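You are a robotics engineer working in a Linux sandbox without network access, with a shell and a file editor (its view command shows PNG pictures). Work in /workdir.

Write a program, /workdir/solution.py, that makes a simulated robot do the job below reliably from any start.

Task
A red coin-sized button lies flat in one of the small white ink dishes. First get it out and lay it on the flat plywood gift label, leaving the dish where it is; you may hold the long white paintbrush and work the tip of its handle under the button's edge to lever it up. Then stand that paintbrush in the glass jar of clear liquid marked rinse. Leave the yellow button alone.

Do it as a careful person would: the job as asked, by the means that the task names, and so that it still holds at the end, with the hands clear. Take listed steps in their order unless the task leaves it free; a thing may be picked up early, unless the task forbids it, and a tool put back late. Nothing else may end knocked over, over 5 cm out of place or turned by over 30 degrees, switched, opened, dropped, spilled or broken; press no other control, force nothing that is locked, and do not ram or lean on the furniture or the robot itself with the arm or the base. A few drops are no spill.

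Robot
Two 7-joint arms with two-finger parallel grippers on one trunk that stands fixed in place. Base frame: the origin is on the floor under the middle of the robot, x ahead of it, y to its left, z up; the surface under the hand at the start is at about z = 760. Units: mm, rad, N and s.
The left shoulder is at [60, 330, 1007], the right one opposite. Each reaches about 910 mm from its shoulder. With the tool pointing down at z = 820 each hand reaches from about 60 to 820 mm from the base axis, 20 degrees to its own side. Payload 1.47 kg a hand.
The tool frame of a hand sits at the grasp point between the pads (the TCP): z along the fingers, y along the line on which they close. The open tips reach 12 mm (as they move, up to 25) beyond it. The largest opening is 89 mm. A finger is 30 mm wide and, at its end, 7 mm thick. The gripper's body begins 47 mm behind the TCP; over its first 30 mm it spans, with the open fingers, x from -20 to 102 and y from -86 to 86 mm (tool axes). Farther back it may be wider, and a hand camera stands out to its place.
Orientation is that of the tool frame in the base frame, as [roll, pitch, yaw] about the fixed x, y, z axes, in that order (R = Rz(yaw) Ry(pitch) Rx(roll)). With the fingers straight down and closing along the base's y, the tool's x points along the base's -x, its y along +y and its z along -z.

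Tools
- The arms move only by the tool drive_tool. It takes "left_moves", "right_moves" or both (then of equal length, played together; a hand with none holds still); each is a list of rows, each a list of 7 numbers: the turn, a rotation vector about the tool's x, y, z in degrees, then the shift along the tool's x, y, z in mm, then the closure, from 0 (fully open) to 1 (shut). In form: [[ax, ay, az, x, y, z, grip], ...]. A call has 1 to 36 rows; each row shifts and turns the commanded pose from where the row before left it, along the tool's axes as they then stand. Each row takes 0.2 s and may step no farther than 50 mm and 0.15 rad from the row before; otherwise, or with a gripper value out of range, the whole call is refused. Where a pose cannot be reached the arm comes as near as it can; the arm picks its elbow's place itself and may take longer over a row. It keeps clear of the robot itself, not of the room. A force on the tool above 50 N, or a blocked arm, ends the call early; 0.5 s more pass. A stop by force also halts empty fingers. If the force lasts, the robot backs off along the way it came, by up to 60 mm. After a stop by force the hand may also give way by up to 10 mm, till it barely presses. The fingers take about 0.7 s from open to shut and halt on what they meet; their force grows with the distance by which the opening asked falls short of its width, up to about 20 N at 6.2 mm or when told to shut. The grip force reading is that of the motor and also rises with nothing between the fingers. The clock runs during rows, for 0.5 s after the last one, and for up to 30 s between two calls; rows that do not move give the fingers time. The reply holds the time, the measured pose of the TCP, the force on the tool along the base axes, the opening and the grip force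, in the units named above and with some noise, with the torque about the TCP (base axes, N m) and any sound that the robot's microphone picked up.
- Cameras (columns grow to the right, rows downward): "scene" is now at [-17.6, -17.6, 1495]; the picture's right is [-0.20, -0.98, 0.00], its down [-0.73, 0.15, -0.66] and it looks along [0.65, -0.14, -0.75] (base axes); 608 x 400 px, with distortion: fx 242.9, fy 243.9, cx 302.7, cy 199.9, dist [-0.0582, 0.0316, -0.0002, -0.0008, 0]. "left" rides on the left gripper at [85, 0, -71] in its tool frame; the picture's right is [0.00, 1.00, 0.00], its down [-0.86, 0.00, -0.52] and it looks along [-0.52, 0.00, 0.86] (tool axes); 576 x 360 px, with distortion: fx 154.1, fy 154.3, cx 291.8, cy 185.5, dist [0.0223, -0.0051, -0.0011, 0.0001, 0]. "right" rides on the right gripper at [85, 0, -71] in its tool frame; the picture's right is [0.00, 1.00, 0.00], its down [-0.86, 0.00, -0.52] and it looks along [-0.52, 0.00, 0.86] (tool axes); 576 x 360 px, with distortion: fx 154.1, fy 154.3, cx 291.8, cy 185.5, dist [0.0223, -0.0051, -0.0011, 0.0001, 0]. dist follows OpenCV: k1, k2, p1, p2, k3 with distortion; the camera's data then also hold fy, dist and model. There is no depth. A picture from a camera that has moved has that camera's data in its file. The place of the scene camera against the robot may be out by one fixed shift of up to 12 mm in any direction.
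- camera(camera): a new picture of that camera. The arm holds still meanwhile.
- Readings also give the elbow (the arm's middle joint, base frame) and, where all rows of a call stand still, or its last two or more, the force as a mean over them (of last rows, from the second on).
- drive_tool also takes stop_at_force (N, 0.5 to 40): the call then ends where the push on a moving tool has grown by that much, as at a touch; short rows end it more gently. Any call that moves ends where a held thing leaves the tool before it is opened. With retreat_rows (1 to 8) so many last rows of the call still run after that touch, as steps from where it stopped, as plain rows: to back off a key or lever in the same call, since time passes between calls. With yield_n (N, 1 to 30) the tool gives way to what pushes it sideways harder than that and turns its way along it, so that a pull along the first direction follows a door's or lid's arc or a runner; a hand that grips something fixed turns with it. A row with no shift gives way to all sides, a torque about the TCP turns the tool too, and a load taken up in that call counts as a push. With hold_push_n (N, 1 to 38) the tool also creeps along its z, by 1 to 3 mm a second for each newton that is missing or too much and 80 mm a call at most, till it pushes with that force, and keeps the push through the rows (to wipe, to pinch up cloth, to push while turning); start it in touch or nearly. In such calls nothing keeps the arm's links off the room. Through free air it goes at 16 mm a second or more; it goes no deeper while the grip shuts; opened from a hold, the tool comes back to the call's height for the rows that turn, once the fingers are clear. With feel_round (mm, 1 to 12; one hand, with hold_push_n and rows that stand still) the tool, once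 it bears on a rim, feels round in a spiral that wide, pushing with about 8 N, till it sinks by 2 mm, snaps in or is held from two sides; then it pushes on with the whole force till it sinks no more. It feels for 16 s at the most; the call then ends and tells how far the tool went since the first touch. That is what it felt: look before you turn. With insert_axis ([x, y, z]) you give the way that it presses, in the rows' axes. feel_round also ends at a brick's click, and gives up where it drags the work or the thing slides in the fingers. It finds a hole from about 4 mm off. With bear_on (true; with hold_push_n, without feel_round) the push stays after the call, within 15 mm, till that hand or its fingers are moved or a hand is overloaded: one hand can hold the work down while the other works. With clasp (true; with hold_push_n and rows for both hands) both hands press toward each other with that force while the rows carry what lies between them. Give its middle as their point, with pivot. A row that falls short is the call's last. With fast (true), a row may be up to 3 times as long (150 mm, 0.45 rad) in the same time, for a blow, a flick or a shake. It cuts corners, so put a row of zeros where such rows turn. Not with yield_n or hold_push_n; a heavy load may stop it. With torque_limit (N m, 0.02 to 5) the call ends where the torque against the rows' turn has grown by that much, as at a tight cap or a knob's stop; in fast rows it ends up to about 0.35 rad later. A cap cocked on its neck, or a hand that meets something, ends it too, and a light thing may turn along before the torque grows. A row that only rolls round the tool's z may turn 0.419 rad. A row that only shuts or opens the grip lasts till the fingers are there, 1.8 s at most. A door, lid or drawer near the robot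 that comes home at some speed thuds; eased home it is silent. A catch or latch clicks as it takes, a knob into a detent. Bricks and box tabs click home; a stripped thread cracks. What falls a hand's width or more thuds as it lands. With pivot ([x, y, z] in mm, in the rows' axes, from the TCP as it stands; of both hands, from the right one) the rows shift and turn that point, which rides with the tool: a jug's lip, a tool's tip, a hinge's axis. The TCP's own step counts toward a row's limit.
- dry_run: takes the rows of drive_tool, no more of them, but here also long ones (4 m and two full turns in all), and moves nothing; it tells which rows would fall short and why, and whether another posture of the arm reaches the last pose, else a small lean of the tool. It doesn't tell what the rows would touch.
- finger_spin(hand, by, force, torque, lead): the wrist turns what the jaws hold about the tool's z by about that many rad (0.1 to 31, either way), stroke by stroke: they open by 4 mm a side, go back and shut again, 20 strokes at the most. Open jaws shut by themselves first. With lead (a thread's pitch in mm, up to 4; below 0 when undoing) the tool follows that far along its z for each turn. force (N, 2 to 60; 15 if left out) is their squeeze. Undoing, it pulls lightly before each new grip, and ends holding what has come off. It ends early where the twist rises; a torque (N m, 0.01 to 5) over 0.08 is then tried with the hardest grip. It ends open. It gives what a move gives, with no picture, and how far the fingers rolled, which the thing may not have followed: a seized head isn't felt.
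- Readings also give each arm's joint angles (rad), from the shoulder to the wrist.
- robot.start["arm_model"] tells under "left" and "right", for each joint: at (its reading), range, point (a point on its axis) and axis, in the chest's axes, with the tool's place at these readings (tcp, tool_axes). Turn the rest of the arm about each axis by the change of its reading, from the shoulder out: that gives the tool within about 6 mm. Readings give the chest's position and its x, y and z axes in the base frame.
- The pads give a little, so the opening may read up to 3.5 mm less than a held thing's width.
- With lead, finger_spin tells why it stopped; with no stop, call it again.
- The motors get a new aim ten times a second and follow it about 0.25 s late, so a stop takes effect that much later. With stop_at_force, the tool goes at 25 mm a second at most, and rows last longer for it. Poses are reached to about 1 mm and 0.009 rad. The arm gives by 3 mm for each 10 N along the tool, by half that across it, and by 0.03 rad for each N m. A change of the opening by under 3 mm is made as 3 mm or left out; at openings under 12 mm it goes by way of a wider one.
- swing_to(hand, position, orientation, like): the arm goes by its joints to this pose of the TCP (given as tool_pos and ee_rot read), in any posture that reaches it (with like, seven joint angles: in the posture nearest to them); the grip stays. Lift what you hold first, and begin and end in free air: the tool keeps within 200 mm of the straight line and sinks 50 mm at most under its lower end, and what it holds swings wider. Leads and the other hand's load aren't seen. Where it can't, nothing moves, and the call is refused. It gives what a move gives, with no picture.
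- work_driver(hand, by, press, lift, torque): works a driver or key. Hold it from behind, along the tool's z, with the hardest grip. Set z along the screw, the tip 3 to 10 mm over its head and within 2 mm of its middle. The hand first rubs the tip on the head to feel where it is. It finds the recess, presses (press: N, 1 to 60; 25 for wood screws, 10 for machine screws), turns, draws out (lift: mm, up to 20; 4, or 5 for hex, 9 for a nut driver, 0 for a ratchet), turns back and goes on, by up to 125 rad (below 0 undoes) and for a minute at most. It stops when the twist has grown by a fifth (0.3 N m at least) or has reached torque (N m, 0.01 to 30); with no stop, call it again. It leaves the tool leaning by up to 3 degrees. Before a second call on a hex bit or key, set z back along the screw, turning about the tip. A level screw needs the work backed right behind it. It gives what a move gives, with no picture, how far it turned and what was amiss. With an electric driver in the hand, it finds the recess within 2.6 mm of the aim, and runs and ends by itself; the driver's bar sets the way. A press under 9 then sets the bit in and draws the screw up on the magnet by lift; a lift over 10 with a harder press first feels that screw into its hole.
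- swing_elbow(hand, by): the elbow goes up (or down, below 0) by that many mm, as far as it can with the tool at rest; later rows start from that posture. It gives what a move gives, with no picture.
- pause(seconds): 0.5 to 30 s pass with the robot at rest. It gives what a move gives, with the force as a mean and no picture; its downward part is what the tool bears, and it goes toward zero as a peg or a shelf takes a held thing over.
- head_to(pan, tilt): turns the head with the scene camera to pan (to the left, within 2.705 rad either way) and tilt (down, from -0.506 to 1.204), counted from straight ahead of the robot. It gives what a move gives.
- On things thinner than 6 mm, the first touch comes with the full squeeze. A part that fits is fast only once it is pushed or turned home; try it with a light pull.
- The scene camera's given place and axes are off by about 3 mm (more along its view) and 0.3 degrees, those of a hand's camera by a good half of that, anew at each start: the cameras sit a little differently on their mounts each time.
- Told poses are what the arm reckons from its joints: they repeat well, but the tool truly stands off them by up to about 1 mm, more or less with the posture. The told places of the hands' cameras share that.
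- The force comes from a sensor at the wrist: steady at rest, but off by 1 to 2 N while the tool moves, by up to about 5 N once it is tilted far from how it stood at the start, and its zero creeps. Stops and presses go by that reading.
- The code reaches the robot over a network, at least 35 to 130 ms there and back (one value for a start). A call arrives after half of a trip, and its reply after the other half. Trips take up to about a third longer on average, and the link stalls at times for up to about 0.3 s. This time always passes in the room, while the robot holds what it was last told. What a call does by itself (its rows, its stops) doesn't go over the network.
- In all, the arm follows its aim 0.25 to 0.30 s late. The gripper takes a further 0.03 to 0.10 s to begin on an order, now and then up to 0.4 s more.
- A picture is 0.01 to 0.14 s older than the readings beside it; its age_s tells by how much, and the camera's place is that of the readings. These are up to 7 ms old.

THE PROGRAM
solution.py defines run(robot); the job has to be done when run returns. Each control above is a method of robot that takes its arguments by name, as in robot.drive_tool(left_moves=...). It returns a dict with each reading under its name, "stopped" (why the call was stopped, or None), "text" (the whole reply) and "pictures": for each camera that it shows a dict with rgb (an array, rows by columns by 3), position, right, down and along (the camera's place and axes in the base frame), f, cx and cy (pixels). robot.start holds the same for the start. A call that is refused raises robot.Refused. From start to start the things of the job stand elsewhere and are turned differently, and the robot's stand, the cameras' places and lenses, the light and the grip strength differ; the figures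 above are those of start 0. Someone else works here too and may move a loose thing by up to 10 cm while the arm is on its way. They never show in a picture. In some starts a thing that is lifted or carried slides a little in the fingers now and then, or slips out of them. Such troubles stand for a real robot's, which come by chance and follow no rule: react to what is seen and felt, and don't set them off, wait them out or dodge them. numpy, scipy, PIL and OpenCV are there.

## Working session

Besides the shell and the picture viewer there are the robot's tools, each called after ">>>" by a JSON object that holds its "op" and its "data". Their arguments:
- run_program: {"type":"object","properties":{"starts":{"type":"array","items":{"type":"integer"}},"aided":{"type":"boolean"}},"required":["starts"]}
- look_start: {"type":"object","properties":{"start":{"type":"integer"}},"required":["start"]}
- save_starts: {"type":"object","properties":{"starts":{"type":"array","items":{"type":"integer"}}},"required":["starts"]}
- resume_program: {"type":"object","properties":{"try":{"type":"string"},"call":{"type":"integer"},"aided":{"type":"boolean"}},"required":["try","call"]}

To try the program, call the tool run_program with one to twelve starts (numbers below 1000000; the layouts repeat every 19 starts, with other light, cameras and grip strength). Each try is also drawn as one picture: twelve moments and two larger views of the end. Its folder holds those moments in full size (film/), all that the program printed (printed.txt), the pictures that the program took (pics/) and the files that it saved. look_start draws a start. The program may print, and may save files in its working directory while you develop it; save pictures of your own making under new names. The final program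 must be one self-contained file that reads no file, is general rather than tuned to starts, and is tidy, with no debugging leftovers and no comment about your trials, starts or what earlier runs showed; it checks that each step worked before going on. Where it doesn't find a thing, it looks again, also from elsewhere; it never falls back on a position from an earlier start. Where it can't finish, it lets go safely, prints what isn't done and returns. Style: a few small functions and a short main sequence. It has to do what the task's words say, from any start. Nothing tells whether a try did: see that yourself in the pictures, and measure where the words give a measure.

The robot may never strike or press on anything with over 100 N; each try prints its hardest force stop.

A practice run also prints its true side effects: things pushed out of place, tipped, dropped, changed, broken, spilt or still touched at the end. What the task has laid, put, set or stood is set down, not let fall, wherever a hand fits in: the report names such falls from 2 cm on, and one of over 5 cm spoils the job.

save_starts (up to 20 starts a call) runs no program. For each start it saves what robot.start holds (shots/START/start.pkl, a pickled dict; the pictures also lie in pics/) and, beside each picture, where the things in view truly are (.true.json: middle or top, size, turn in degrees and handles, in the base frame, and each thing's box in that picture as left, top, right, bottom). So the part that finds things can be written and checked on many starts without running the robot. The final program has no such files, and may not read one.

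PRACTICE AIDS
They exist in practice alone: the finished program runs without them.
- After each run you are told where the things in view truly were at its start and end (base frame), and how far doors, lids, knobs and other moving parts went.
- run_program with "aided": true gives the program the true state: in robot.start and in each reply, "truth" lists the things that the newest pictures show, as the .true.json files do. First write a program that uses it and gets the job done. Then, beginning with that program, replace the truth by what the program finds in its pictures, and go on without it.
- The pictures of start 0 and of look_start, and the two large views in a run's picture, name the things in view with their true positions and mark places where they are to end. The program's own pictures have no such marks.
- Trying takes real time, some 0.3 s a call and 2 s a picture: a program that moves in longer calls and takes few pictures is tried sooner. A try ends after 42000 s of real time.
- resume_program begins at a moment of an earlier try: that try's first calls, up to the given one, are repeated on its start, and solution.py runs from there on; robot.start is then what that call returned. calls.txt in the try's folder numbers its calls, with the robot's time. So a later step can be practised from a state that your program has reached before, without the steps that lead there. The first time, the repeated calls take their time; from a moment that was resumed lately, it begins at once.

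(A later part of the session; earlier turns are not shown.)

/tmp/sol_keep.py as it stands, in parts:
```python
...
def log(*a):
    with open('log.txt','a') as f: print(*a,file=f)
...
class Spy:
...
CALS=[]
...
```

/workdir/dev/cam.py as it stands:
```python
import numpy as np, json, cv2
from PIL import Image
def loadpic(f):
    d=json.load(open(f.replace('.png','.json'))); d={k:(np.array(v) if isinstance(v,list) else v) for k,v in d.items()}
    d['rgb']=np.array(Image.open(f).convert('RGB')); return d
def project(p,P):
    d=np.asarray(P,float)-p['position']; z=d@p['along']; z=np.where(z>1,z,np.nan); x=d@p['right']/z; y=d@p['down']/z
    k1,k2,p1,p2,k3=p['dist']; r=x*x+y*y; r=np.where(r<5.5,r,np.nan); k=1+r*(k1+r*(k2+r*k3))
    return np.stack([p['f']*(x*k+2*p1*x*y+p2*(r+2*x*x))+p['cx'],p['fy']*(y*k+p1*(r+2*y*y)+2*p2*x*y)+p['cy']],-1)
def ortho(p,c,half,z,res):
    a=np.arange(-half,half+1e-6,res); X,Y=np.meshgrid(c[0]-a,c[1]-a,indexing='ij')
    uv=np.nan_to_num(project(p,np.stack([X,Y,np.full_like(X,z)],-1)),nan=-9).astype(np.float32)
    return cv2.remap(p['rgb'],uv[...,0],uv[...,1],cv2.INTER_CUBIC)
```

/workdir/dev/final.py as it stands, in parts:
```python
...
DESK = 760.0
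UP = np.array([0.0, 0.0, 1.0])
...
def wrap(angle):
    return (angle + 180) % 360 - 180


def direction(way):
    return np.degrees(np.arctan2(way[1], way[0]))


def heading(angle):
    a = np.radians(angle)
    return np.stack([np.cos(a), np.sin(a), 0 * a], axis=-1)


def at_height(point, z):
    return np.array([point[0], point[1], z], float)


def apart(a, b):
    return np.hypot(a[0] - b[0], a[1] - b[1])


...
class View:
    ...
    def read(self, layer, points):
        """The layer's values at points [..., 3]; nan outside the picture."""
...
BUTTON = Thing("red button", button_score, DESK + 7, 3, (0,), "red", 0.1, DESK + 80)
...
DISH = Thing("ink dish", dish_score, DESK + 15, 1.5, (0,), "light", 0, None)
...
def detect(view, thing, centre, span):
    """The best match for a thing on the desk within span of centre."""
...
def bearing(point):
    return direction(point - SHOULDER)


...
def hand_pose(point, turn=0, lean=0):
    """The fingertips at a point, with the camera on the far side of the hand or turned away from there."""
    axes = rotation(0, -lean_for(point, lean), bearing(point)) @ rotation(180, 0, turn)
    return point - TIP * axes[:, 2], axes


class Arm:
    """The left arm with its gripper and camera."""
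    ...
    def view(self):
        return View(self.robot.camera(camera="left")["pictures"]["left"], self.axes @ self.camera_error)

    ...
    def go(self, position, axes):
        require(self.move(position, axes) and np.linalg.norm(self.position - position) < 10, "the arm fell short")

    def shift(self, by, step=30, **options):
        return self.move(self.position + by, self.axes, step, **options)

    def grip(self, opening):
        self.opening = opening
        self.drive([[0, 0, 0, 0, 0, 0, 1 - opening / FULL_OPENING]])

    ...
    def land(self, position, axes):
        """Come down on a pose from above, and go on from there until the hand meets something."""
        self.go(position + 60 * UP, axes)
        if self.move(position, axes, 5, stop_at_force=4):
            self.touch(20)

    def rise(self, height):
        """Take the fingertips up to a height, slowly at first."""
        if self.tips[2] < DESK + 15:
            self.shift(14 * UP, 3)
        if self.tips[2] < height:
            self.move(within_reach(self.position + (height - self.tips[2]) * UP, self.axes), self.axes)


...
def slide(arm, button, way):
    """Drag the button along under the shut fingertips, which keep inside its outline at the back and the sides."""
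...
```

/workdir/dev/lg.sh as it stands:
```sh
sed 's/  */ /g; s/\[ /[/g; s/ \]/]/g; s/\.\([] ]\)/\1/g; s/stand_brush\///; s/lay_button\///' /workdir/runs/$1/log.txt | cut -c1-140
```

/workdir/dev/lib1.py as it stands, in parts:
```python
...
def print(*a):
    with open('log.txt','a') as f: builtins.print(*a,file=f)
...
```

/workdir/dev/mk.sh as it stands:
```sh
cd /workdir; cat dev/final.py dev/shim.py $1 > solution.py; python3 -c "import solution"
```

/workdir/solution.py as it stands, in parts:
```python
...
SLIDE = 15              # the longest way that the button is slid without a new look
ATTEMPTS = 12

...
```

>>> {"op": "run_program", "data": {"starts": [100,101,102,103,104,105,106]}}

```text
start 100: the program ran to its end; ended at 119 s after 75 calls; force stops 0; side effects: none; picture: runs/018_start100/film.png
truly, at the start (base frame, mm): red two-hole button middle [699.0, 134.0, 768.0], turned -90.0 degrees; plywood gift label middle [360.0, 258.0, 761.0], turned -134.0 degrees; white filbert brush middle [661.0, 77.0, 767.0], turned 47.0 degrees; rinse jar middle [473.0, 55.0, 792.0], turned -51.0 degrees; yellow two-hole button middle [350.0, 0.0, 762.0], turned -90.0 degrees; unglazed tile coaster middle [540.0, -335.0, 764.0], turned -90.0 degrees; platform lid middle [561.0, 329.0, 774.0], turned to -0.2 degrees (shut 0.0, open 172.0); stamping platform middle [562.0, 331.0, 769.0], turned -90.0 degrees
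truly, at the end (base frame, mm): red two-hole button middle [362.0, 259.0, 765.0], turned -86.0 degrees; plywood gift label middle [360.0, 258.0, 761.0], turned -134.0 degrees; white filbert brush middle [504.0, 90.0, 852.0], turned -45.0 degrees; rinse jar middle [473.0, 55.0, 792.0], turned -51.0 degrees; yellow two-hole button middle [350.0, 0.0, 762.0], turned -90.0 degrees; stained paper towel middle [708.0, -2.0, 762.0], its own corners [[562.0, 87.0, 762.0], [570.0, -102.0, 762.0], [854.0, -91.0, 762.0], [847.0, 98.0, 762.0]], 100% lying open; white card middle [712.0, 1.0, 763.0], its own corners [[659.0, 71.0, 763.0], [657.0, -68.0, 763.0], [765.0, -69.0, 763.0], [767.0, 70.0, 763.0]], 100% lying open; craft mat middle [711.0, -5.0, 761.0], turned -90.0 degrees; dish of thinned peach ink middle [699.0, 134.0, 769.0], turned -90.0 degrees; platform lid middle [561.0, 329.0, 774.0], turned to -0.2 degrees (shut 0.0, open 172.0); rose ink cap middle [766.0, -157.0, 843.0], turned -90.0 degrees; stamping platform middle [562.0, 331.0, 769.0], turned -90.0 degrees; three-colour ink swatch middle [732.0, 215.0, 761.0], its own corners [[700.0, 246.0, 760.0], [700.0, 183.0, 762.0], [763.0, 183.0, 762.0], [763.0, 246.0, 760.0]], 100% lying open; rose ink bottle middle [766.0, -157.0, 811.0], turned -90.0 degrees; dish of thinned rose ink middle [793.0, 131.0, 769.0], turned -90.0 degrees; peach ink cap middle [808.0, -161.0, 843.0], turned -90.0 degrees
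truly, parts that move: platform lid turns from 0 (shut) to 172 (open) degrees: -0.2 at the start, -0.2 to -0.2 on the way, -0.2 at the end; spray pump slides from 0 (shut) to 6 (open) mm: -0 at the start, -0 to -0 on the way, -0 at the end

start 101: the program ran to its end; ended at 114 s after 75 calls; force stops 0; side effects: none; picture: runs/018_start101/film.png
truly, at the start (base frame, mm): red two-hole button middle [699.0, 134.0, 768.0], turned -90.0 degrees; plywood gift label middle [382.0, 304.0, 761.0], turned -49.0 degrees; white filbert brush middle [661.0, 77.0, 767.0], turned 47.0 degrees; rinse jar middle [504.0, 50.0, 792.0], turned -75.0 degrees; yellow two-hole button middle [350.0, 0.0, 762.0], turned -90.0 degrees; platform lid middle [561.0, 329.0, 774.0], turned to -0.2 degrees (shut 0.0, open 172.0); stamping platform middle [562.0, 331.0, 769.0], turned -90.0 degrees
truly, at the end (base frame, mm): red two-hole button middle [385.0, 304.0, 765.0], turned -78.0 degrees; plywood gift label middle [382.0, 304.0, 761.0], turned -49.0 degrees; white filbert brush middle [533.0, 86.0, 852.0], turned -45.0 degrees; rinse jar middle [504.0, 50.0, 792.0], turned -75.0 degrees; yellow two-hole button middle [350.0, 0.0, 762.0], turned -90.0 degrees; stained paper towel middle [708.0, -2.0, 762.0], its own corners [[562.0, 86.0, 762.0], [570.0, -103.0, 762.0], [855.0, -91.0, 762.0], [847.0, 98.0, 762.0]], 100% lying open; white card middle [712.0, 1.0, 763.0], its own corners [[659.0, 71.0, 763.0], [658.0, -69.0, 763.0], [766.0, -69.0, 763.0], [767.0, 70.0, 763.0]], 100% lying open; craft mat middle [711.0, -5.0, 761.0], turned -90.0 degrees; dish of thinned peach ink middle [699.0, 134.0, 769.0], turned -90.0 degrees; rose ink cap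 middle [766.0, -157.0, 843.0], turned -90.0 degrees; platform lid middle [561.0, 329.0, 774.0], turned to -0.2 degrees (shut 0.0, open 172.0); rose ink bottle middle [766.0, -157.0, 811.0], turned -90.0 degrees; stamping platform middle [562.0, 331.0, 769.0], turned -90.0 degrees; three-colour ink swatch middle [732.0, 215.0, 761.0], its own corners [[700.0, 246.0, 760.0], [700.0, 183.0, 762.0], [763.0, 183.0, 762.0], [763.0, 246.0, 760.0]], 100% lying open; peach ink cap middle [808.0, -161.0, 843.0], turned -90.0 degrees; dish of thinned rose ink middle [793.0, 131.0, 769.0], turned -90.0 degrees
truly, parts that move: platform lid turns from 0 (shut) to 172 (open) degrees: -0.2 at the start, -0.2 to -0.2 on the way, -0.2 at the end; spray pump slides from 0 (shut) to 6 (open) mm: -0 at the start, -0 to -0 on the way, -0 at the end; ink pad lid turns from 0 (shut) to 180 (open) degrees: 180 at the start, 180 to 180 on the way, 180 at the end

start 102: the program ran to its end; ended at 117 s after 75 calls; force stops 0; side effects: none; picture: runs/018_start102/film.png
truly, at the start (base frame, mm): red two-hole button middle [699.0, 134.0, 768.0], turned -90.0 degrees; plywood gift label middle [334.0, 182.0, 761.0], turned -88.0 degrees; white filbert brush middle [661.0, 77.0, 767.0], turned 47.0 degrees; rinse jar middle [387.0, -162.0, 792.0], turned -13.0 degrees; yellow two-hole button middle [350.0, 0.0, 762.0], turned -90.0 degrees; platform lid middle [561.0, 329.0, 774.0], turned to -0.2 degrees (shut 0.0, open 172.0); stamping platform middle [562.0, 331.0, 769.0], turned -90.0 degrees; rose ink cap middle [766.0, -157.0, 843.0], turned -90.0 degrees; unglazed tile coaster middle [540.0, -335.0, 764.0], turned -90.0 degrees; spray pump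 middle [760.0, -223.0, 858.0], slid to -0.0 (shut 0.0, open 6.0); stained paper towel middle [708.0, -2.0, 762.0], its own corners [[562.0, 86.0, 762.0], [570.0, -103.0, 762.0], [855.0, -91.0, 762.0], [847.0, 98.0, 762.0]], 100% lying open; craft mat middle [711.0, -5.0, 761.0], turned -90.0 degrees; white card middle [712.0, 1.0, 763.0], its own corners [[659.0, 71.0, 762.0], [658.0, -69.0, 763.0], [766.0, -69.0, 763.0], [767.0, 70.0, 763.0]], 100% lying open; rose ink bottle middle [766.0, -157.0, 811.0], turned -90.0 degrees; peach ink cap middle [808.0, -161.0, 843.0], turned -90.0 degrees; alcohol spray bottle middle [760.0, -223.0, 803.0], turned -90.0 degrees
truly, at the end (base frame, mm): red two-hole button middle [336.0, 181.0, 765.0], turned -101.0 degrees; plywood gift label middle [334.0, 182.0, 761.0], turned -88.0 degrees; white filbert brush middle [430.0, -144.0, 852.0], turned -65.0 degrees; rinse jar middle [387.0, -162.0, 792.0], turned -13.0 degrees; yellow two-hole button middle [350.0, 0.0, 762.0], turned -90.0 degrees; unglazed tile coaster middle [540.0, -335.0, 764.0], turned -90.0 degrees; grey foam cleaning dauber middle [580.0, -420.0, 795.0], turned -90.0 degrees; clean mixing dish middle [660.0, -335.0, 767.0], turned -90.0 degrees; spray pump middle [760.0, -223.0, 858.0], slid to -0.0 (shut 0.0, open 6.0); rose ink cap middle [766.0, -157.0, 843.0], turned -90.0 degrees; felt ink dauber middle [640.0, -420.0, 795.0], turned -90.0 degrees
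truly, parts that move: platform lid turns from 0 (shut) to 172 (open) degrees: -0.2 at the start, -0.2 to -0.2 on the way, -0.2 at the end; spray pump slides from 0 (shut) to 6 (open) mm: -0 at the start, -0 to -0 on the way, -0 at the end

start 103: the program ran to its end; ended at 284 s after 166 calls; force stops 0; side effects: none; picture: runs/018_start103/film.png
truly, at the start (base frame, mm): red two-hole button middle [749.0, 84.0, 768.0], turned -90.0 degrees; plywood gift label middle [557.0, -5.0, 761.0], turned 99.0 degrees; white filbert brush middle [711.0, 27.0, 767.0], turned 47.0 degrees; rinse jar middle [477.0, -344.0, 792.0], turned 139.0 degrees; yellow two-hole button middle [400.0, -50.0, 762.0], turned -90.0 degrees; unglazed tile coaster middle [590.0, -385.0, 764.0], turned -90.0 degrees; sponge middle [620.0, 580.0, 776.0]; grey foam cleaning dauber middle [630.0, -470.0, 795.0], turned -90.0 degrees; clean mixing dish middle [710.0, -385.0, 767.0], turned -90.0 degrees; spray pump middle [810.0, -273.0, 858.0], slid to -0.0 (shut 0.0, open 6.0)
truly, at the end (base frame, mm): white filbert brush middle [522.0, -358.0, 852.0], turned -115.0 degrees; rinse jar middle [477.0, -344.0, 792.0], turned 139.0 degrees; unglazed tile coaster middle [590.0, -385.0, 764.0], turned -90.0 degrees; grey foam cleaning dauber middle [630.0, -470.0, 795.0], turned -90.0 degrees; felt ink dauber middle [690.0, -470.0, 795.0], turned -90.0 degrees; clean mixing dish middle [710.0, -385.0, 767.0], turned -90.0 degrees; yellow two-hole button middle [400.0, -50.0, 762.0], turned -90.0 degrees; spray pump middle [810.0, -273.0, 858.0], slid to -0.0 (shut 0.0, open 6.0); rose ink cap middle [816.0, -207.0, 843.0], turned -90.0 degrees; alcohol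 spray bottle middle [810.0, -273.0, 803.0], turned -90.0 degrees
truly, parts that move: spray pump slides from 0 (shut) to 6 (open) mm: -0 at the start, -0 to -0 on the way, -0 at the end; platform lid turns from 0 (shut) to 172 (open) degrees: -0.2 at the start, -0.2 to -0.2 on the way, -0.2 at the end
Setback: the held thing slipped out.

start 104: the program ran to its end; ended at 234 s after 151 calls; force stops 0; side effects: none; picture: runs/018_start104/film.png
truly, at the start (base frame, mm): red two-hole button middle [749.0, 134.0, 768.0], turned -90.0 degrees; plywood gift label middle [325.0, 23.0, 761.0], turned -59.0 degrees; white filbert brush middle [711.0, 78.0, 767.0], turned 47.0 degrees; rinse jar middle [460.0, -177.0, 792.0], turned -124.0 degrees; yellow two-hole button middle [400.0, 0.0, 762.0], turned -90.0 degrees; unglazed tile coaster middle [590.0, -335.0, 764.0], turned -90.0 degrees
truly, at the end (base frame, mm): red two-hole button middle [324.0, 25.0, 765.0], turned 156.0 degrees; plywood gift label middle [325.0, 23.0, 761.0], turned -59.0 degrees; white filbert brush middle [500.0, -153.0, 852.0], turned -80.0 degrees; rinse jar middle [460.0, -177.0, 792.0], turned -124.0 degrees; yellow two-hole button middle [400.0, 0.0, 762.0], turned -90.0 degrees; unglazed tile coaster middle [590.0, -335.0, 764.0], turned -90.0 degrees; grey foam cleaning dauber middle [630.0, -420.0, 795.0], turned -90.0 degrees; clean mixing dish middle [710.0, -335.0, 767.0], turned -90.0 degrees; felt ink dauber middle [690.0, -420.0, 795.0], turned -90.0 degrees; spray pump middle [810.0, -223.0, 858.0], slid to -0.0 (shut 0.0, open 6.0); rose ink cap middle [816.0, -157.0, 843.0], turned -90.0 degrees
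truly, parts that move: platform lid turns from 0 (shut) to 172 (open) degrees: -0.2 at the start, -0.2 to -0.2 on the way, -0.2 at the end; spray pump slides from 0 (shut) to 6 (open) mm: -0 at the start, -0 to -0 on the way, -0 at the end
Setback: the held thing slipped out.
Setback: the button could not be picked up.
Setback: the held thing slipped out.

start 105: the program ran to its end; ended at 512 s after 346 calls; force stops 0; side effects: peach dish was pushed out of place; picture: runs/018_start105/film.png
truly, at the start (base frame, mm): red two-hole button middle [749.0, 34.0, 768.0], turned -90.0 degrees; plywood gift label middle [484.0, 73.0, 761.0], turned 51.0 degrees; white filbert brush middle [711.0, -23.0, 767.0], turned 47.0 degrees; rinse jar middle [346.0, -110.0, 792.0], turned -17.0 degrees; yellow two-hole button middle [400.0, -100.0, 762.0], turned -90.0 degrees; platform lid middle [611.0, 229.0, 774.0], turned to -0.2 degrees (shut 0.0, open 172.0)
truly, at the end (base frame, mm): red two-hole button middle [488.0, 71.0, 765.0], turned -40.0 degrees; plywood gift label middle [484.0, 73.0, 761.0], turned 51.0 degrees; white filbert brush middle [662.0, -118.0, 767.0], turned 54.0 degrees; rinse jar middle [346.0, -110.0, 792.0], turned -17.0 degrees; dish of thinned peach ink middle [686.0, -82.0, 770.0], turned -107.0 degrees; stained paper towel middle [756.0, -128.0, 762.0], its own corners [[596.0, -68.0, 763.0], [639.0, -252.0, 762.0], [916.0, -188.0, 762.0], [873.0, -4.0, 762.0]], 100% lying open; white card middle [759.0, -125.0, 762.0], its own corners [[694.0, -66.0, 762.0], [719.0, -203.0, 763.0], [825.0, -184.0, 763.0], [800.0, -46.0, 763.0]], 100% lying open; craft mat middle [761.0, -105.0, 761.0], turned -90.0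 degrees; rose ink cap middle [816.0, -257.0, 843.0], turned -90.0 degrees; peach ink cap middle [858.0, -262.0, 843.0], turned -90.0 degrees; rose ink bottle middle [816.0, -257.0, 811.0], turned -90.0 degrees; dish of thinned rose ink middle [843.0, 31.0, 769.0], turned -90.0 degrees; yellow two-hole button middle [400.0, -100.0, 762.0], turned -90.0 degrees; peach ink bottle middle [858.0, -262.0, 811.0], turned -90.0 degrees; three-colour ink swatch middle [782.0, 115.0, 761.0], its own corners [[750.0, 146.0, 760.0], [750.0, 83.0, 762.0], [813.0, 83.0, 762.0], [813.0, 146.0, 760.0]], 100% lying open; alcohol spray bottle middle [810.0, -323.0, 803.0], turned -90.0 degrees
truly, parts that move: platform lid turns from 0 (shut) to 172 (open) degrees: -0.2 at the start, -0.2 to -0.2 on the way, -0.2 at the end; spray pump slides from 0 (shut) to 6 (open) mm: -0 at the start, -0 to -0 on the way, -0 at the end
Setback: the held thing slipped out.
Setback: the brush could not be picked up.
Setback: the brush could not be picked up.
Setback: the brush could not be picked up.
Setback: the brush could not be picked up.
Setback: the brush could not be picked up.
Setback: the brush could not be picked up.
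Setback: the brush could not be picked up.
Setback: the brush could not be picked up.
Setback: the brush could not be picked up.
Setback: the brush could not be picked up.
Setback: the brush could not be picked up.
Setback: the brush could not be picked up.
Not done: the brush is not in the jar.

start 106: the program ran to its end; ended at 112 s after 75 calls; force stops 0; side effects: none; picture: runs/018_start106/film.png
truly, at the start (base frame, mm): red two-hole button middle [749.0, 134.0, 768.0], turned -90.0 degrees; plywood gift label middle [498.0, 74.0, 761.0], turned 158.0 degrees; white filbert brush middle [711.0, 78.0, 767.0], turned 47.0 degrees; rinse jar middle [320.0, 58.0, 792.0], turned -28.0 degrees; yellow two-hole button middle [400.0, 0.0, 762.0], turned -90.0 degrees; platform lid middle [611.0, 329.0, 774.0], turned to -0.2 degrees (shut 0.0, open 172.0); stamping platform middle [612.0, 331.0, 769.0], turned -90.0 degrees; unglazed tile coaster middle [590.0, -335.0, 764.0], turned -90.0 degrees
truly, at the end (base frame, mm): red two-hole button middle [499.0, 74.0, 765.0], turned -105.0 degrees; plywood gift label middle [498.0, 74.0, 761.0], turned 158.0 degrees; white filbert brush middle [360.0, 83.0, 853.0], turned -55.0 degrees; rinse jar middle [320.0, 58.0, 792.0], turned -28.0 degrees; yellow two-hole button middle [400.0, 0.0, 762.0], turned -90.0 degrees
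truly, parts that move: platform lid turns from 0 (shut) to 172 (open) degrees: -0.2 at the start, -0.2 to -0.2 on the way, -0.2 at the end; spray pump slides from 0 (shut) to 6 (open) mm: -0 at the start, -0 to -0 on the way, -0 at the end
```

View /workdir/runs/018_start105/film.png

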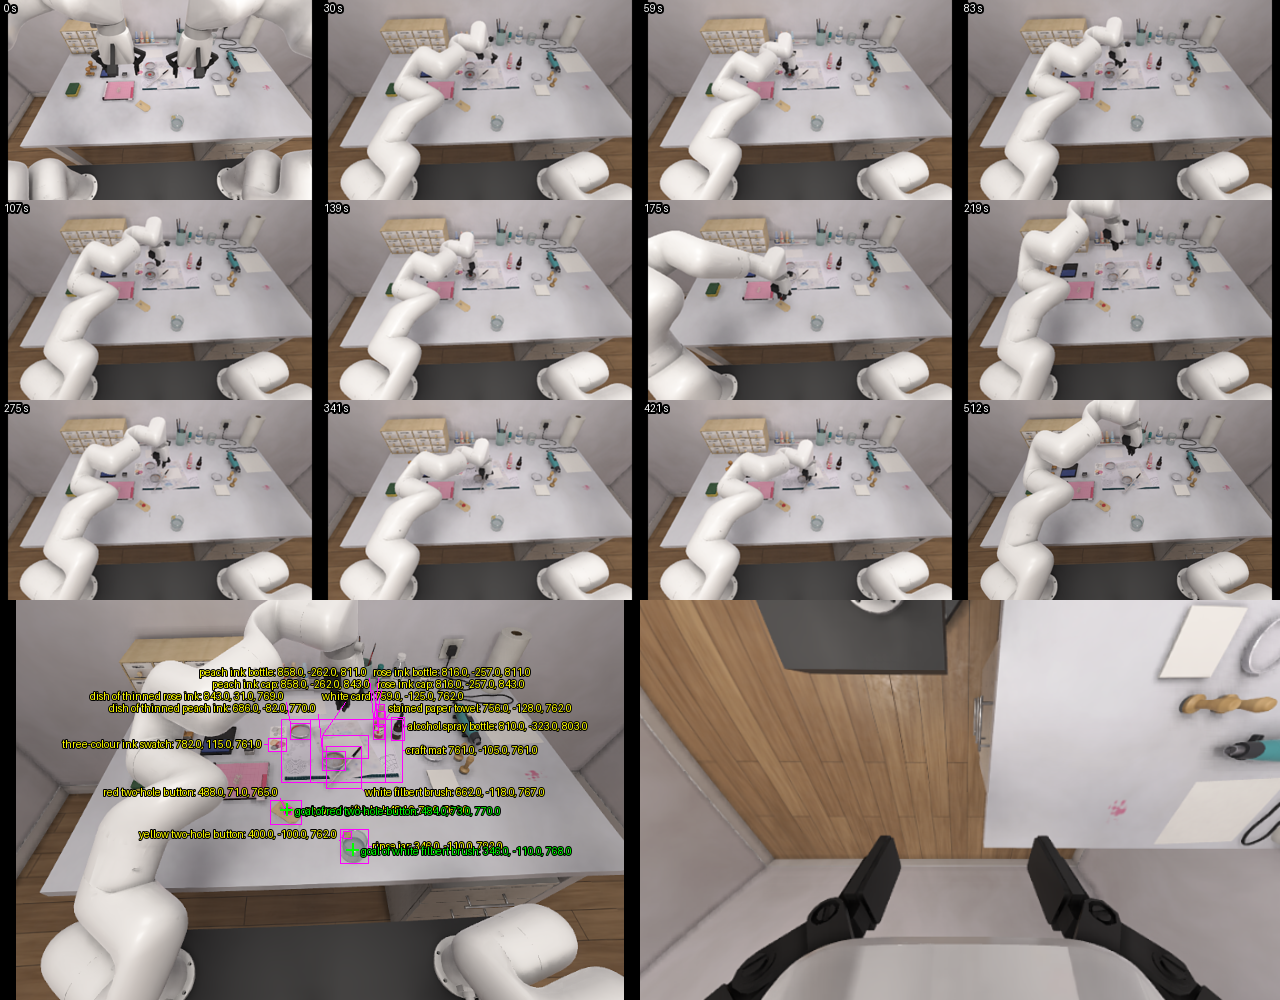

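```bash
cd /workdir && ls runs/018_start105 runs/018_start105/film | tr '\n' ' '; ls runs/018_start105/pics/*.png | xargs -n1 basename | tr '\n' ' ' | sed 's/_left.png//g'; echo; awk '{printf "%s:%s%s ", $1,$2,substr($4,1,1)}' runs/018_start105/calls.txt | cut -c1-1700; cat runs/018_start105/pics/004_left.json | head -c 600
```

```text
runs/018_start105: calls.txt film film.png pics printed.txt solution.py  runs/018_start105/film: 00_0s.png 01_30s.png 02_59s.png 03_83s.png 04_107s.png 05_139s.png 06_175s.png 07_219s.png 08_275s.png 09_341s.png 10_421s.png 11_512s.png 000 000_right.png 000_scene.png 004 006 008 011 013 016 018 021 023 026 028 031 033 036 037 055 057 059 062 064 065 078 080 082 083 095 097 099 100 111 113 114 130 141 143 147 169 190 211 233 254 273 293 311 329 331 351 370 372 
1:1.8s 2:7.0d 3:7.1c 4:9.2d 5:9.3c 6:11.3d 7:11.4c 8:15.3d 9:15.4c 10:19.8d 11:19.9c 12:23.2d 13:23.4c 14:25.8d 15:25.9c 16:29.6d 17:29.7c 18:33.4d 19:33.5c 20:37.8d 21:37.9c 22:40.8d 23:40.9c 24:46.3d 25:46.4c 26:49.5d 27:49.6c 28:53.1d 29:53.2c 30:53.3c 31:55.4d 32:56.2d 33:59.5d 34:63.4d 35:64.3d 36:65.7d 37:67.2d 38:68.8d 39:69.6d 40:71.3d 41:73.2d 42:75.4d 43:78.1d 44:78.2c 45:80.1d 46:80.2c 47:83.1d 48:83.2c 49:85.4d 50:85.5c 51:87.1d 52:87.2c 53:87.3c 54:88.7d 55:90.7d 56:94.0d 57:98.2d 58:100.5d 59:102.1d 60:103.1d 61:106.5d 62:106.6c 63:109.1d 64:109.2c 65:110.2d 66:110.3c 67:110.4c 68:111.3d 69:113.7d 70:116.9d 71:121.2d 72:123.5d 73:125.3d 74:126.3d 75:128.9d 76:129.0c 77:130.6d 78:130.7c 79:131.7d 80:131.8c 81:131.9c 82:132.8d 83:135.1d 84:138.5d 85:143.2d 86:144.9d 87:146.7d 88:148.5d 89:151.1d 90:151.2c 91:152.8d 92:152.9c 93:153.0c 94:154.2d 95:155.2d 96:158.3d 97:162.6d 98:163.5d 99:164.9d 100:166.2d 101:167.7d 102:169.3d 103:170.9d 104:172.0d 105:174.9d 106:175.1c 107:175.9d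 108:180.0d 109:184.2d 110:185.6d 111:186.4d 112:187.3d 113:189.1d 114:190.1d 115:191.0d 116:191.1c 117:191.9d 118:192.1c 119:192.9d 120:195.3d 121:195.5c 122:196.7d 123:200.5d 124:202.4d 125:203.2d 126:204.2d 127:205.6d 128:206.4d 129:207.4d 130:208.7d 131:210.1d 132:211.5d 133:212.8d 134:214.2d 135:215.2d 136:216.1d 137:217.1d 138:219.5d 139:220.5d 140:222.9d 141:223.0c 142:225.0d 143:228.0d 144:229.9d 145:230.8d 146:231.6d 147:232.4d 148:233.3d 149:234.1d 150:235.5d 151:237.0d 152:238.3d 153:239.7d 154:240.5d 155:241.4d 156:242.8d 157:245.2d 158:246.2d 159:248.0d 160:248.1c 161:249.2d 162:252.3d 163:254.2d 164:255.0d 165:256.4d 166:257.8d 167:259.1d 168:260.5d 169:261.9d 170:263.4d 
{"position": [561.9, 1.1, 1140.4], "right": [-0.5477, -0.8367, 0.0035], "down": [-0.8365, 0.5476, 0.023], "along": [-0.0211, 0.0096, -0.9997], "f": 154.1, "cx": 291.8, "cy": 185.5, "fy": 154.3, "dist": [0.0223, -0.0051, -0.0011, 0.0001, 0], "model": "radial", "age_s": 0.134}
```

```bash
cd /workdir && sh dev/mk.sh && sed -i 's/^ATTEMPTS = 12/ATTEMPTS = 3/' solution.py
```

```text
(no output)
```

>>> {"op": "run_program", "data": {"starts": [105], "aided": true}}

```text
start 105: the program ran to its end; ended at 154 s after 102 calls; force stops 0; side effects: none; picture: runs/019_start105/film.png
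truly, at the start (base frame, mm): red two-hole button middle [749.0, 34.0, 768.0], turned -90.0 degrees; plywood gift label middle [484.0, 73.0, 761.0], turned 51.0 degrees; white filbert brush middle [711.0, -23.0, 767.0], turned 47.0 degrees; rinse jar middle [346.0, -110.0, 792.0], turned -17.0 degrees; yellow two-hole button middle [400.0, -100.0, 762.0], turned -90.0 degrees; platform lid middle [611.0, 229.0, 774.0], turned to -0.2 degrees (shut 0.0, open 172.0)
truly, at the end (base frame, mm): red two-hole button middle [484.0, 73.0, 765.0], turned 170.0 degrees; plywood gift label middle [484.0, 73.0, 761.0], turned 51.0 degrees; white filbert brush middle [388.0, -91.0, 853.0], turned -68.0 degrees; rinse jar middle [346.0, -110.0, 792.0], turned -17.0 degrees; yellow two-hole button middle [400.0, -100.0, 762.0], turned -90.0 degrees
truly, parts that move: platform lid turns from 0 (shut) to 172 (open) degrees: -0.2 at the start, -0.2 to -0.2 on the way, -0.2 at the end
Setback: the held thing slipped out.
```

```bash
cd /workdir && sh dev/lg.sh 019_start105 | sed -n '/^31 /,$p' | grep -v 'find\b.*F \[\|rise \|grip \[' | sed 's/free_button\///; s/F \[.*\] *$//' | cut -c1-125 | head -90
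```

```text
 T btn([748, 33, 768], -90, 0)
 T btn([748, 33, 782], -90, 0)
 T btn([746, 35, 838], -90, 0)
 T btn([672, 55, 764], 177, 180) brush([710, -23, 767], 50, 89)
 SEE label 130 0.94 [486 72.7] 49 err [2 -0.3]
 SEE jar 130 1.04 [346.2 -111.1] 0 err [0.2 -1.1]
 SEE brush 130 0.85 [764.6 -66.9] 321 err [2.1 0.2]
 SEE btn 130 0.75 [675.9 55.8] 0 err [3.9 0.8]
 SEE btn 130 1.13 [674.2 53.8] 0 err [2.2 -1.2]
 SEE dish 75 1.11 [750.4 33.2] 0 err [1.4 -0.8]
48 73.7 pick_up/land [674.5 53.4 863.4] [-180 0 -24] w 30.8 0.0 
49 77.0 pick_up/land [674.4 53.1 802.8] [-180 0 -24] w 30.8 0.1 
50 83.5 pick_up/land/touch [674.7 53.3 787.6] [-180 0 -24] w 30.8 0.0 F [0.1 0.2 0.5] TOUCH
51 84.4 pick_up [674.5 53.3 788.7] [-180 0 -24] w 30.8 0.1 
 T btn([672, 54, 764], 177, 180)
54 88.6 pick_up/touch [674.6 53.2 788] [-180 0 -24] w 24.8 0.0 F [0.3 0.1 0.5] TOUCH
 T btn([672, 54, 777], 177, 180)
 T btn([671, 55, 840], 177, 180)
 T btn([484, 74, 842], 170, 180)
 T btn([484, 74, 841], 170, 180)
 SEE label 130 0.78 [485.8 72.4] 49 err [1.8 -0.6]
60 95.9 set_down/land [485.8 71.8 857.2] [-180 0 -31] w 23.5 17.6 
 T btn([483, 73, 833], 170, 180)
61 98.9 set_down/land [485.9 71.8 798.2] [-180 0 -31] w 23.5 17.6 
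 T btn([483, 73, 774], 170, 180)
62 103.1 set_down/land/touch [486.5 72.1 788.9] [-180 0 -31] w 23.5 17.8 F [0.4 -0.2 0.3] TOUCH
 T btn([484, 73, 765], 170, 180)
64 105.3 set_down [486.7 72.1 790.3] [-180 0 -31] w 25.5 0.1 
 SEE label 130 0.91 [486.1 72.3] 49 err [2.1 -0.7]
 SEE btn 130 1.35 [485.7 72.6] 0 err [1.7 -0.4]
 SEE brush 130 0.86 [764.6 -67.1] 321 err [2.2 -0.1]
75 115.5 pick_up/land [715.4 -27.1 862.6] [-178 -9 -40] w 26.8 0.1 
76 118.5 pick_up/land [714 -27.2 802.5] [-178 -9 -40] w 26.8 0.1 
77 123.2 pick_up/land/touch [714.3 -26.7 791.4] [-178 -9 -40] w 26.8 0.0 F [0.1 0.2 0.6] TOUCH
78 124.0 pick_up [714 -26.5 792.4] [-178 -9 -40] w 26.8 0.0 
84 130.8 pick_up/touch [714.5 -26.2 791.3] [-178 -10 -40] w 10.8 0.1 F [0.1 0.1 0.9] TOUCH
 T brush([710, -23, 781], 50, 89)
 T brush([710, -23, 875], 50, 89)
 T brush([399, -68, 876], 40, 99)
 T brush([398, -68, 876], 40, 99)
 SEE jar 130 1.05 [347.5 -109.6] 0 err [1.5 0.4]
 T brush([399, -68, 876], 40, 99)
 HAND [104.5 0 40] 10.0
91 dry ok
 HAND [104.6 0 39.6] 9.8
93 143.4 [383.3 -93.9 952.8] [180 47 -157] w 10.0 17.7 
 T brush([404, -85, 943], -66, 146)
 HAND [104.1 0 38.3] 9.2
95 144.4 [383.5 -95 954.4] [-180 48 -157] w 10.0 18.0 
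 T brush([404, -86, 945], -66, 146)
96 148.5 [366.3 -100.9 870.3] [180 48 -157] w 10.0 18.5 
 T brush([387, -92, 861], -67, 146)
 T brush([388, -91, 853], -68, 139)
99 152.3 [318.7 -120.5 917.1] [180 48 -157] w 30.0 0.0 
END {'btn': ([484, 73, 765], 170, 180), 'label': ([484, 73, 761], 51, 0), 'brush': ([388, -91, 853], -68, 139), 'jar': ([346,
```

```bash
cd /workdir/dev && cat > seq.py <<'E'
import sys,glob,cv2,numpy as np
from cam import loadpic,ortho
d=sys.argv[1]; c=[float(x) for x in sys.argv[2].split(',')]; half=float(sys.argv[3]); names=sys.argv[4].split(','); cols=int(sys.argv[5])
ims=[]
for n in names:
    p=loadpic(f'/workdir/runs/{d}/pics/{n}_left.png'); im=np.ascontiguousarray(ortho(p,np.array(c+[766]),half,766,2*half/280))
    cv2.putText(im,n,(3,14),0,.5,(255,0,0),1); ims.append(im)
while len(ims)%cols: ims.append(0*ims[0])
cv2.imwrite('/workdir/v.png',np.vstack([np.hstack(ims[i:i+cols]) for i in range(0,len(ims),cols)])[...,::-1])
E
python3 seq.py 018_start105 715,0 110 036,062,064,080,082,097,099,113,147,169,190,211 4; sed -n '/def ortho/,/return/p' cam.py
```

```text
def ortho(p,c,half,z,res):
    a=np.arange(-half,half+1e-6,res); X,Y=np.meshgrid(c[0]-a,c[1]-a,indexing='ij')
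    uv=np.nan_to_num(project(p,np.stack([X,Y,np.full_like(X,z)],-1)),nan=-9).astype(np.float32)
    return cv2.remap(p['rgb'],uv[...,0],uv[...,1],cv2.INTER_CUBIC)
```

View /workdir/v.png

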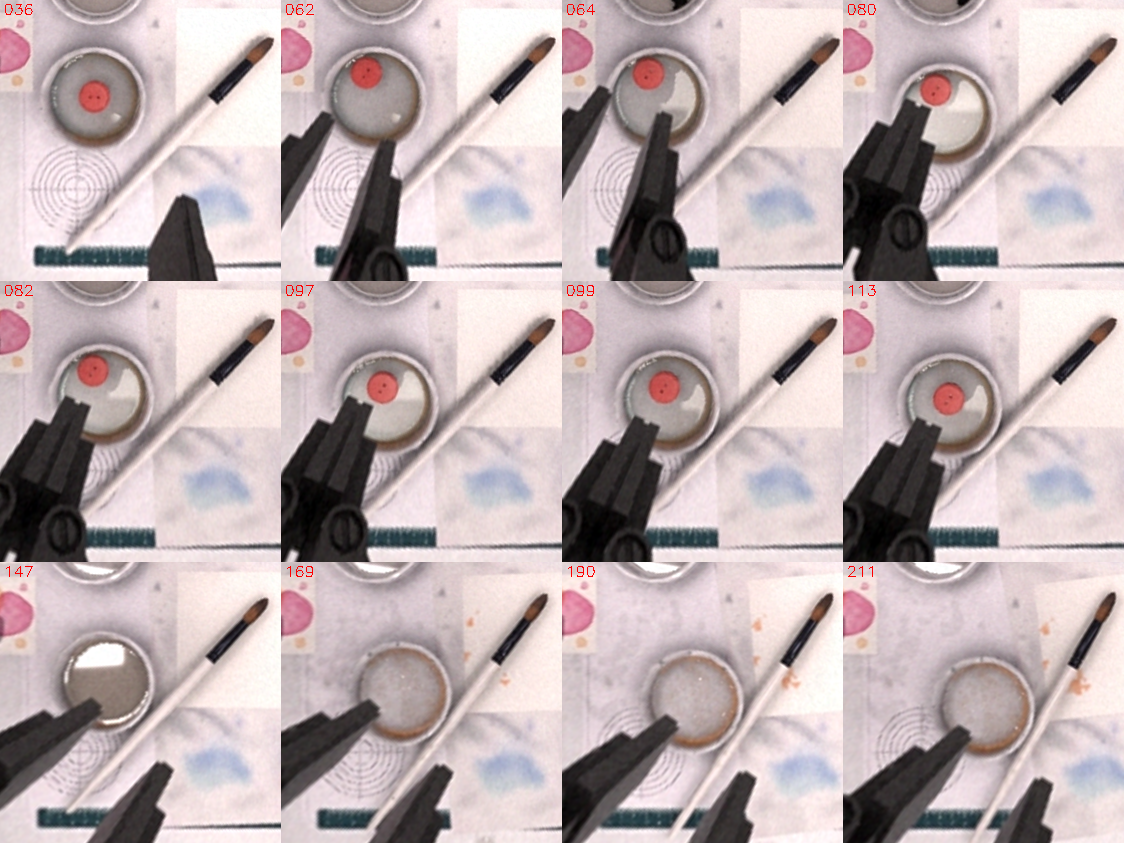

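```bash
cd /workdir && cat > dev/slides.py <<'E'
import glob,re,sys
for f in sorted(glob.glob('/workdir/runs/'+sys.argv[1]+'/log.txt')):
    T={};cur=None;see=None
    for l in open(f):
        l=re.sub(r'\[\s+','[',l)
        if l.startswith('      T'):
            for n,p in re.findall(r'(\w+)\((\[.*?\])',l): T[n]=eval(p)
        m=re.search(r'SEE dish \d+ (\S+) \[(\S+)\s+(\S+?)\s*\]',l)
        if m:
            d=(float(m[2]),float(m[3]))
            if cur and float(m[1])>.42 and cur[1] and abs(cur[0][0]-cur[1][0])<30 and abs(cur[0][1]-cur[1][1])<30:
                b0,d0,txt=cur
                print(f[14:-8],'btn-dish',[round(b0[i]-d0[i]) for i in(0,1)],'btn moved',[T['btn'][i]-b0[i] for i in(0,1)],'dish moved',[round(d[i]-d0[i],1) for i in(0,1)],txt)
            cur=None; see=d if float(m[1])>.42 else None
        if re.search(r'slide \[',l) and 'btn' in T: cur=(T['btn'],see,re.sub(r'\s+',' ',' '.join(re.findall(r'\[.*?\]',l)[1:3])))
E
python3 dev/slides.py '0*'
```

```text
013_start38 btn-dish [-6, -18] btn moved [5, 18] dish moved [0.7, 0.3] [-177 0 -106] [-0.8 -0.3 1.3]
013_start40 btn-dish [11, 18] btn moved [-11, -17] dish moved [0.7, -0.3] [180 0 59] [0.2 0.3 2.4]
013_start49 btn-dish [-22, 0] btn moved [16, 0] dish moved [0.4, 0.1] [180 0 -1] [0.1 0.3 2.1]
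013_start49 btn-dish [-6, 0] btn moved [1, 0] dish moved [0.2, 0.3] [180 -1 -7] [-0.2 0.1 2.1]
013_start49 btn-dish [-6, -1] btn moved [0, 1] dish moved [0.0, -0.4] [180 0 -5] [0.2 -0.4 1.5]
```

```bash
cd /workdir/dev && python3 - <<'E'
from cam import loadpic
from final import *
import json
p=loadpic('/workdir/runs/018_start105/pics/000_left.png')
R=np.array([p['right'],p['down'],p['along']]).T
Rt=np.array([[0,1,0],[-.857,0,-.515],[-.515,0,.857]]).T
print(open('/workdir/runs/019_start105/log.txt').read().split('\n')[1])
E
cat > exp1.py <<'E'

# ======== experiment
def mkarm(robot, cal, opening):
    global camera_error
    camera_error = lambda *a: (CALS.append(np.array(cal)), CALS[-1])[1]
    arm = Arm(robot); arm.opening = opening; return arm
def state(arm, at, tag):
    arm.go(*hand_pose(at_height(at, BUTTON.hover))); v = arm.view()
    b, d = detect(v, BUTTON, at, 60), detect(v, DISH, at, 75)
    print(tag, 'btn', b.at[:2], 'dish', d.at[:2], 'rel', (b.at - d.at)[:2], T.get('btn'), T.get('dish')); return b.at, d.at
def run(robot):
    robot = Spy(robot); arm = mkarm(robot, CAL, 21.7)
    b, d = state(arm, np.array([766, 42, 767.]), 'before')
    slide(arm, b, 15 * heading(direction(d - b)))
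    state(arm, b, 'after')
E
grep -m1 '^cal' ../runs/019_start105/log.txt
```

```text
cal [-0.5  1.6  1.3]
cal [-0.5  1.6  1.3]
```

```bash
cd /workdir && echo "CAL=[-0.5,1.6,1.3]" >> dev/exp1.py && sh dev/mk.sh dev/exp1.py
```

```text
(no output)
```

>>> {"op": "resume_program", "data": {"try": "018_start105", "call": 53, "aided": true}}

```text
start 105: the program ran to its end; ended at 106 s after 11 calls; force stops 0; side effects: none; picture: runs/020_start105/film.png
truly, at the start (base frame, mm): red two-hole button middle [749.0, 34.0, 768.0], turned -90.0 degrees; plywood gift label middle [484.0, 73.0, 761.0], turned 51.0 degrees; white filbert brush middle [711.0, -23.0, 767.0], turned 47.0 degrees; rinse jar middle [346.0, -110.0, 792.0], turned -17.0 degrees; yellow two-hole button middle [400.0, -100.0, 762.0], turned -90.0 degrees; platform lid middle [611.0, 229.0, 774.0], turned to -0.2 degrees (shut 0.0, open 172.0)
truly, at the end (base frame, mm): red two-hole button middle [755.0, 35.0, 768.0], turned -34.0 degrees; plywood gift label middle [484.0, 73.0, 761.0], turned 51.0 degrees; white filbert brush middle [711.0, -23.0, 767.0], turned 47.0 degrees; rinse jar middle [346.0, -110.0, 792.0], turned -17.0 degrees; dish of thinned peach ink middle [738.0, 28.0, 769.0], turned -89.0 degrees; three-colour ink swatch middle [782.0, 115.0, 761.0], its own corners [[750.0, 146.0, 760.0], [750.0, 83.0, 762.0], [813.0, 83.0, 762.0], [813.0, 146.0, 760.0]], 100% lying open; dish of thinned rose ink middle [843.0, 31.0, 769.0], turned -90.0 degrees; grey ink swatch middle [855.0, 115.0, 761.0], its own corners [[824.0, 146.0, 760.0], [824.0, 83.0, 762.0], [886.0, 83.0, 762.0], [886.0, 146.0, 760.0]], 100% lying open; white card middle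 [762.0, -99.0, 763.0], its own corners [[709.0, -29.0, 762.0], [708.0, -169.0, 763.0], [816.0, -169.0, 763.0], [817.0, -30.0, 763.0]], 100% lying open; stained paper towel middle [758.0, -102.0, 762.0], its own corners [[612.0, -14.0, 762.0], [620.0, -203.0, 762.0], [904.0, -191.0, 762.0], [897.0, -2.0, 762.0]], 100% lying open; craft mat middle [761.0, -105.0, 761.0], turned -90.0 degrees; black ink cube lid middle [750.0, 210.0, 776.0], turned -90.0 degrees; black ink cube middle [750.0, 210.0, 768.0], turned -90.0 degrees; platform lid middle [611.0, 229.0, 774.0], turned to -0.2 degrees (shut 0.0, open 172.0); stamping platform middle [612.0, 231.0, 769.0], turned -90.0 degrees; spare white card middle [1005.0, 0.0, 760.0], its own corners [[947.0, 67.0, 760.0], [955.0, -73.0, 760.0], [1063.0, -67.0, 760.0], [1055.0, 72.0, 760.0]], 100% lying open
truly, parts that move: platform lid turns from 0 (shut) to 172 (open) degrees: -0.2 at the start, -0.2 to -0.2 on the way, -0.2 at the end; spray pump slides from 0 (shut) to 6 (open) mm: -0 at the start, -0 to -0 on the way, -0 at the end
before btn [767.5  41.2] dish [749.9  33.3] rel [17.6  8. ] ([767, 41, 768], -34, 180) ([749, 34, 769], -90, 0)
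after btn [756.   35.8] dish [738.8  27.7] rel [17.2  8. ] ([755, 35, 768], -34, 180) ([738, 28, 769], -89, 0)
```

```bash
cd /workdir && sh dev/lg.sh 020_start105 | cut -c1-150
```

```text
 T btn([767, 41, 768], -34, 180) label([484, 73, 761], 51, 0) brush([711, -23, 767], 47, 89) jar([346, -110, 792], -17, 0) dish([749, 34, 76
1 88.2 [761.5 43.7 864.1] [-180 -11 -23] w 21.2 0.0 F [0.3 0.4 0.1] 
 SEE btn 60 1.1 [767.5 41.2] 0 err [0.5 0.2]
 SEE dish 75 0.98 [749.9 33.3] 0 err [0.9 -0.7]
3 89.6 slide/grip [761.5 43.6 864.2] [-180 -11 -23] w 0.0 20.8 F [0.2 -0.3 0.1] 
4 91.8 slide/land [757.8 40.2 865.1] [173 -6 25] w 0.0 21.0 F [-0.1 -0.1 0.1] 
5 95.1 slide/land [757.3 39.3 803.4] [173 -6 24] w 0.0 20.6 F [0.1 0.2 0.2] 
6 98.9 slide/land/touch [757.3 39.6 795.6] [173 -6 24] w 0.0 20.4 F [0 0 0.3] TOUCH
7 101.2 slide [743.2 33.1 795] [173 -6 24] w 0.0 20.4 F [0.8 0.2 2.7] 
 T btn([755, 35, 769], -34, 174) dish([738, 28, 769], -90, 0)
8 102.8 slide/rise [743 33.3 808.3] [173 -6 24] w 0.0 21.1 F [0 0.3 -0.2] 
 T btn([755, 35, 768], -34, 180) dish([738, 28, 769], -89, 0)
9 103.8 slide/rise [743.2 33.5 864.8] [173 -6 24] w 0.0 21.2 F [0.4 -0.5 0.4] 
10 106.2 [762.7 43.1 863.9] [180 -11 -22] w 0.0 20.9 F [0.2 0 0.3] 
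 SEE btn 60 0.9 [756 35.8] 0 err [1 0.8]
 SEE dish 75 1.06 [738.8 27.7] 0 err [0.8 -0.3]
```

```bash
cd /workdir && python3 - <<'E'
s=open('dev/exp1.py').read()
s=s[:s.index('def state')]+'''
CAL=[-0.5,1.6,1.3]
def state(arm, at):
    arm.go(*hand_pose(at_height(at, BUTTON.hover))); v = arm.view()
    return detect(v, BUTTON, at, 60).at, detect(v, DISH, at, 75).at
def slide2(arm, button, way, push, ahead=7, step=2, across=False):
    turn = wrap(2 * (direction(way) - bearing(button) + 90 * across)) / 2
    arm.grip(0)
    arm.land(*hand_pose(at_height(button + ahead * heading(direction(way)), DESK + 20), turn))
    if push >= 1: arm.shift(way, step, hold_push_n=push)
    else: arm.shift(-push * UP); arm.shift(way, step)
    f = arm.reply['left_ft_force']; t = T['btn'][2]
    arm.rise(BUTTON.hover); return f[2], t
def run(robot):
    robot = Spy(robot); arm = mkarm(robot, CAL, 21.7)
    b, d = state(arm, np.array([766, 42, 767.])); home = d
    for th, kw in PLAN:
        for _ in range(3):
            goal = home + 20 * heading(th)
            if apart(goal, b) < 2.5: break
            slide2(arm, b, at_height(goal - b, 0), 2, ahead=0 if apart(b, d) < 12 else 5 * np.sign((goal - b) @ (d - b))); b, d = state(arm, b)
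        r = slide2(arm, b, 15 * heading(direction(d - b)), **kw); b2, d2 = state(arm, b)
        print(th, kw, 'rel', (b - d)[:2].round(), 'btn %.0f dish %.1f' % (apart(b, b2), apart(d, d2)), r); b, d = b2, d2
'''
open('dev/exp2.py','w').write(s)
E
cp dev/exp2.py /tmp/e.py; echo "PLAN=[(24,dict(push=1)),(24,dict(push=2)),(24,dict(push=.3)),(24,dict(push=.8)),(24,dict(push=1,step=5)),(24,dict(push=4)),(-22,dict(push=2)),(-22,dict(push=1)),(-22,dict(push=.4)),(-22,dict(push=2,ahead=13,across=True))]" >> /tmp/e.py; sh dev/mk.sh /tmp/e.py
```

```text
(no output)
```

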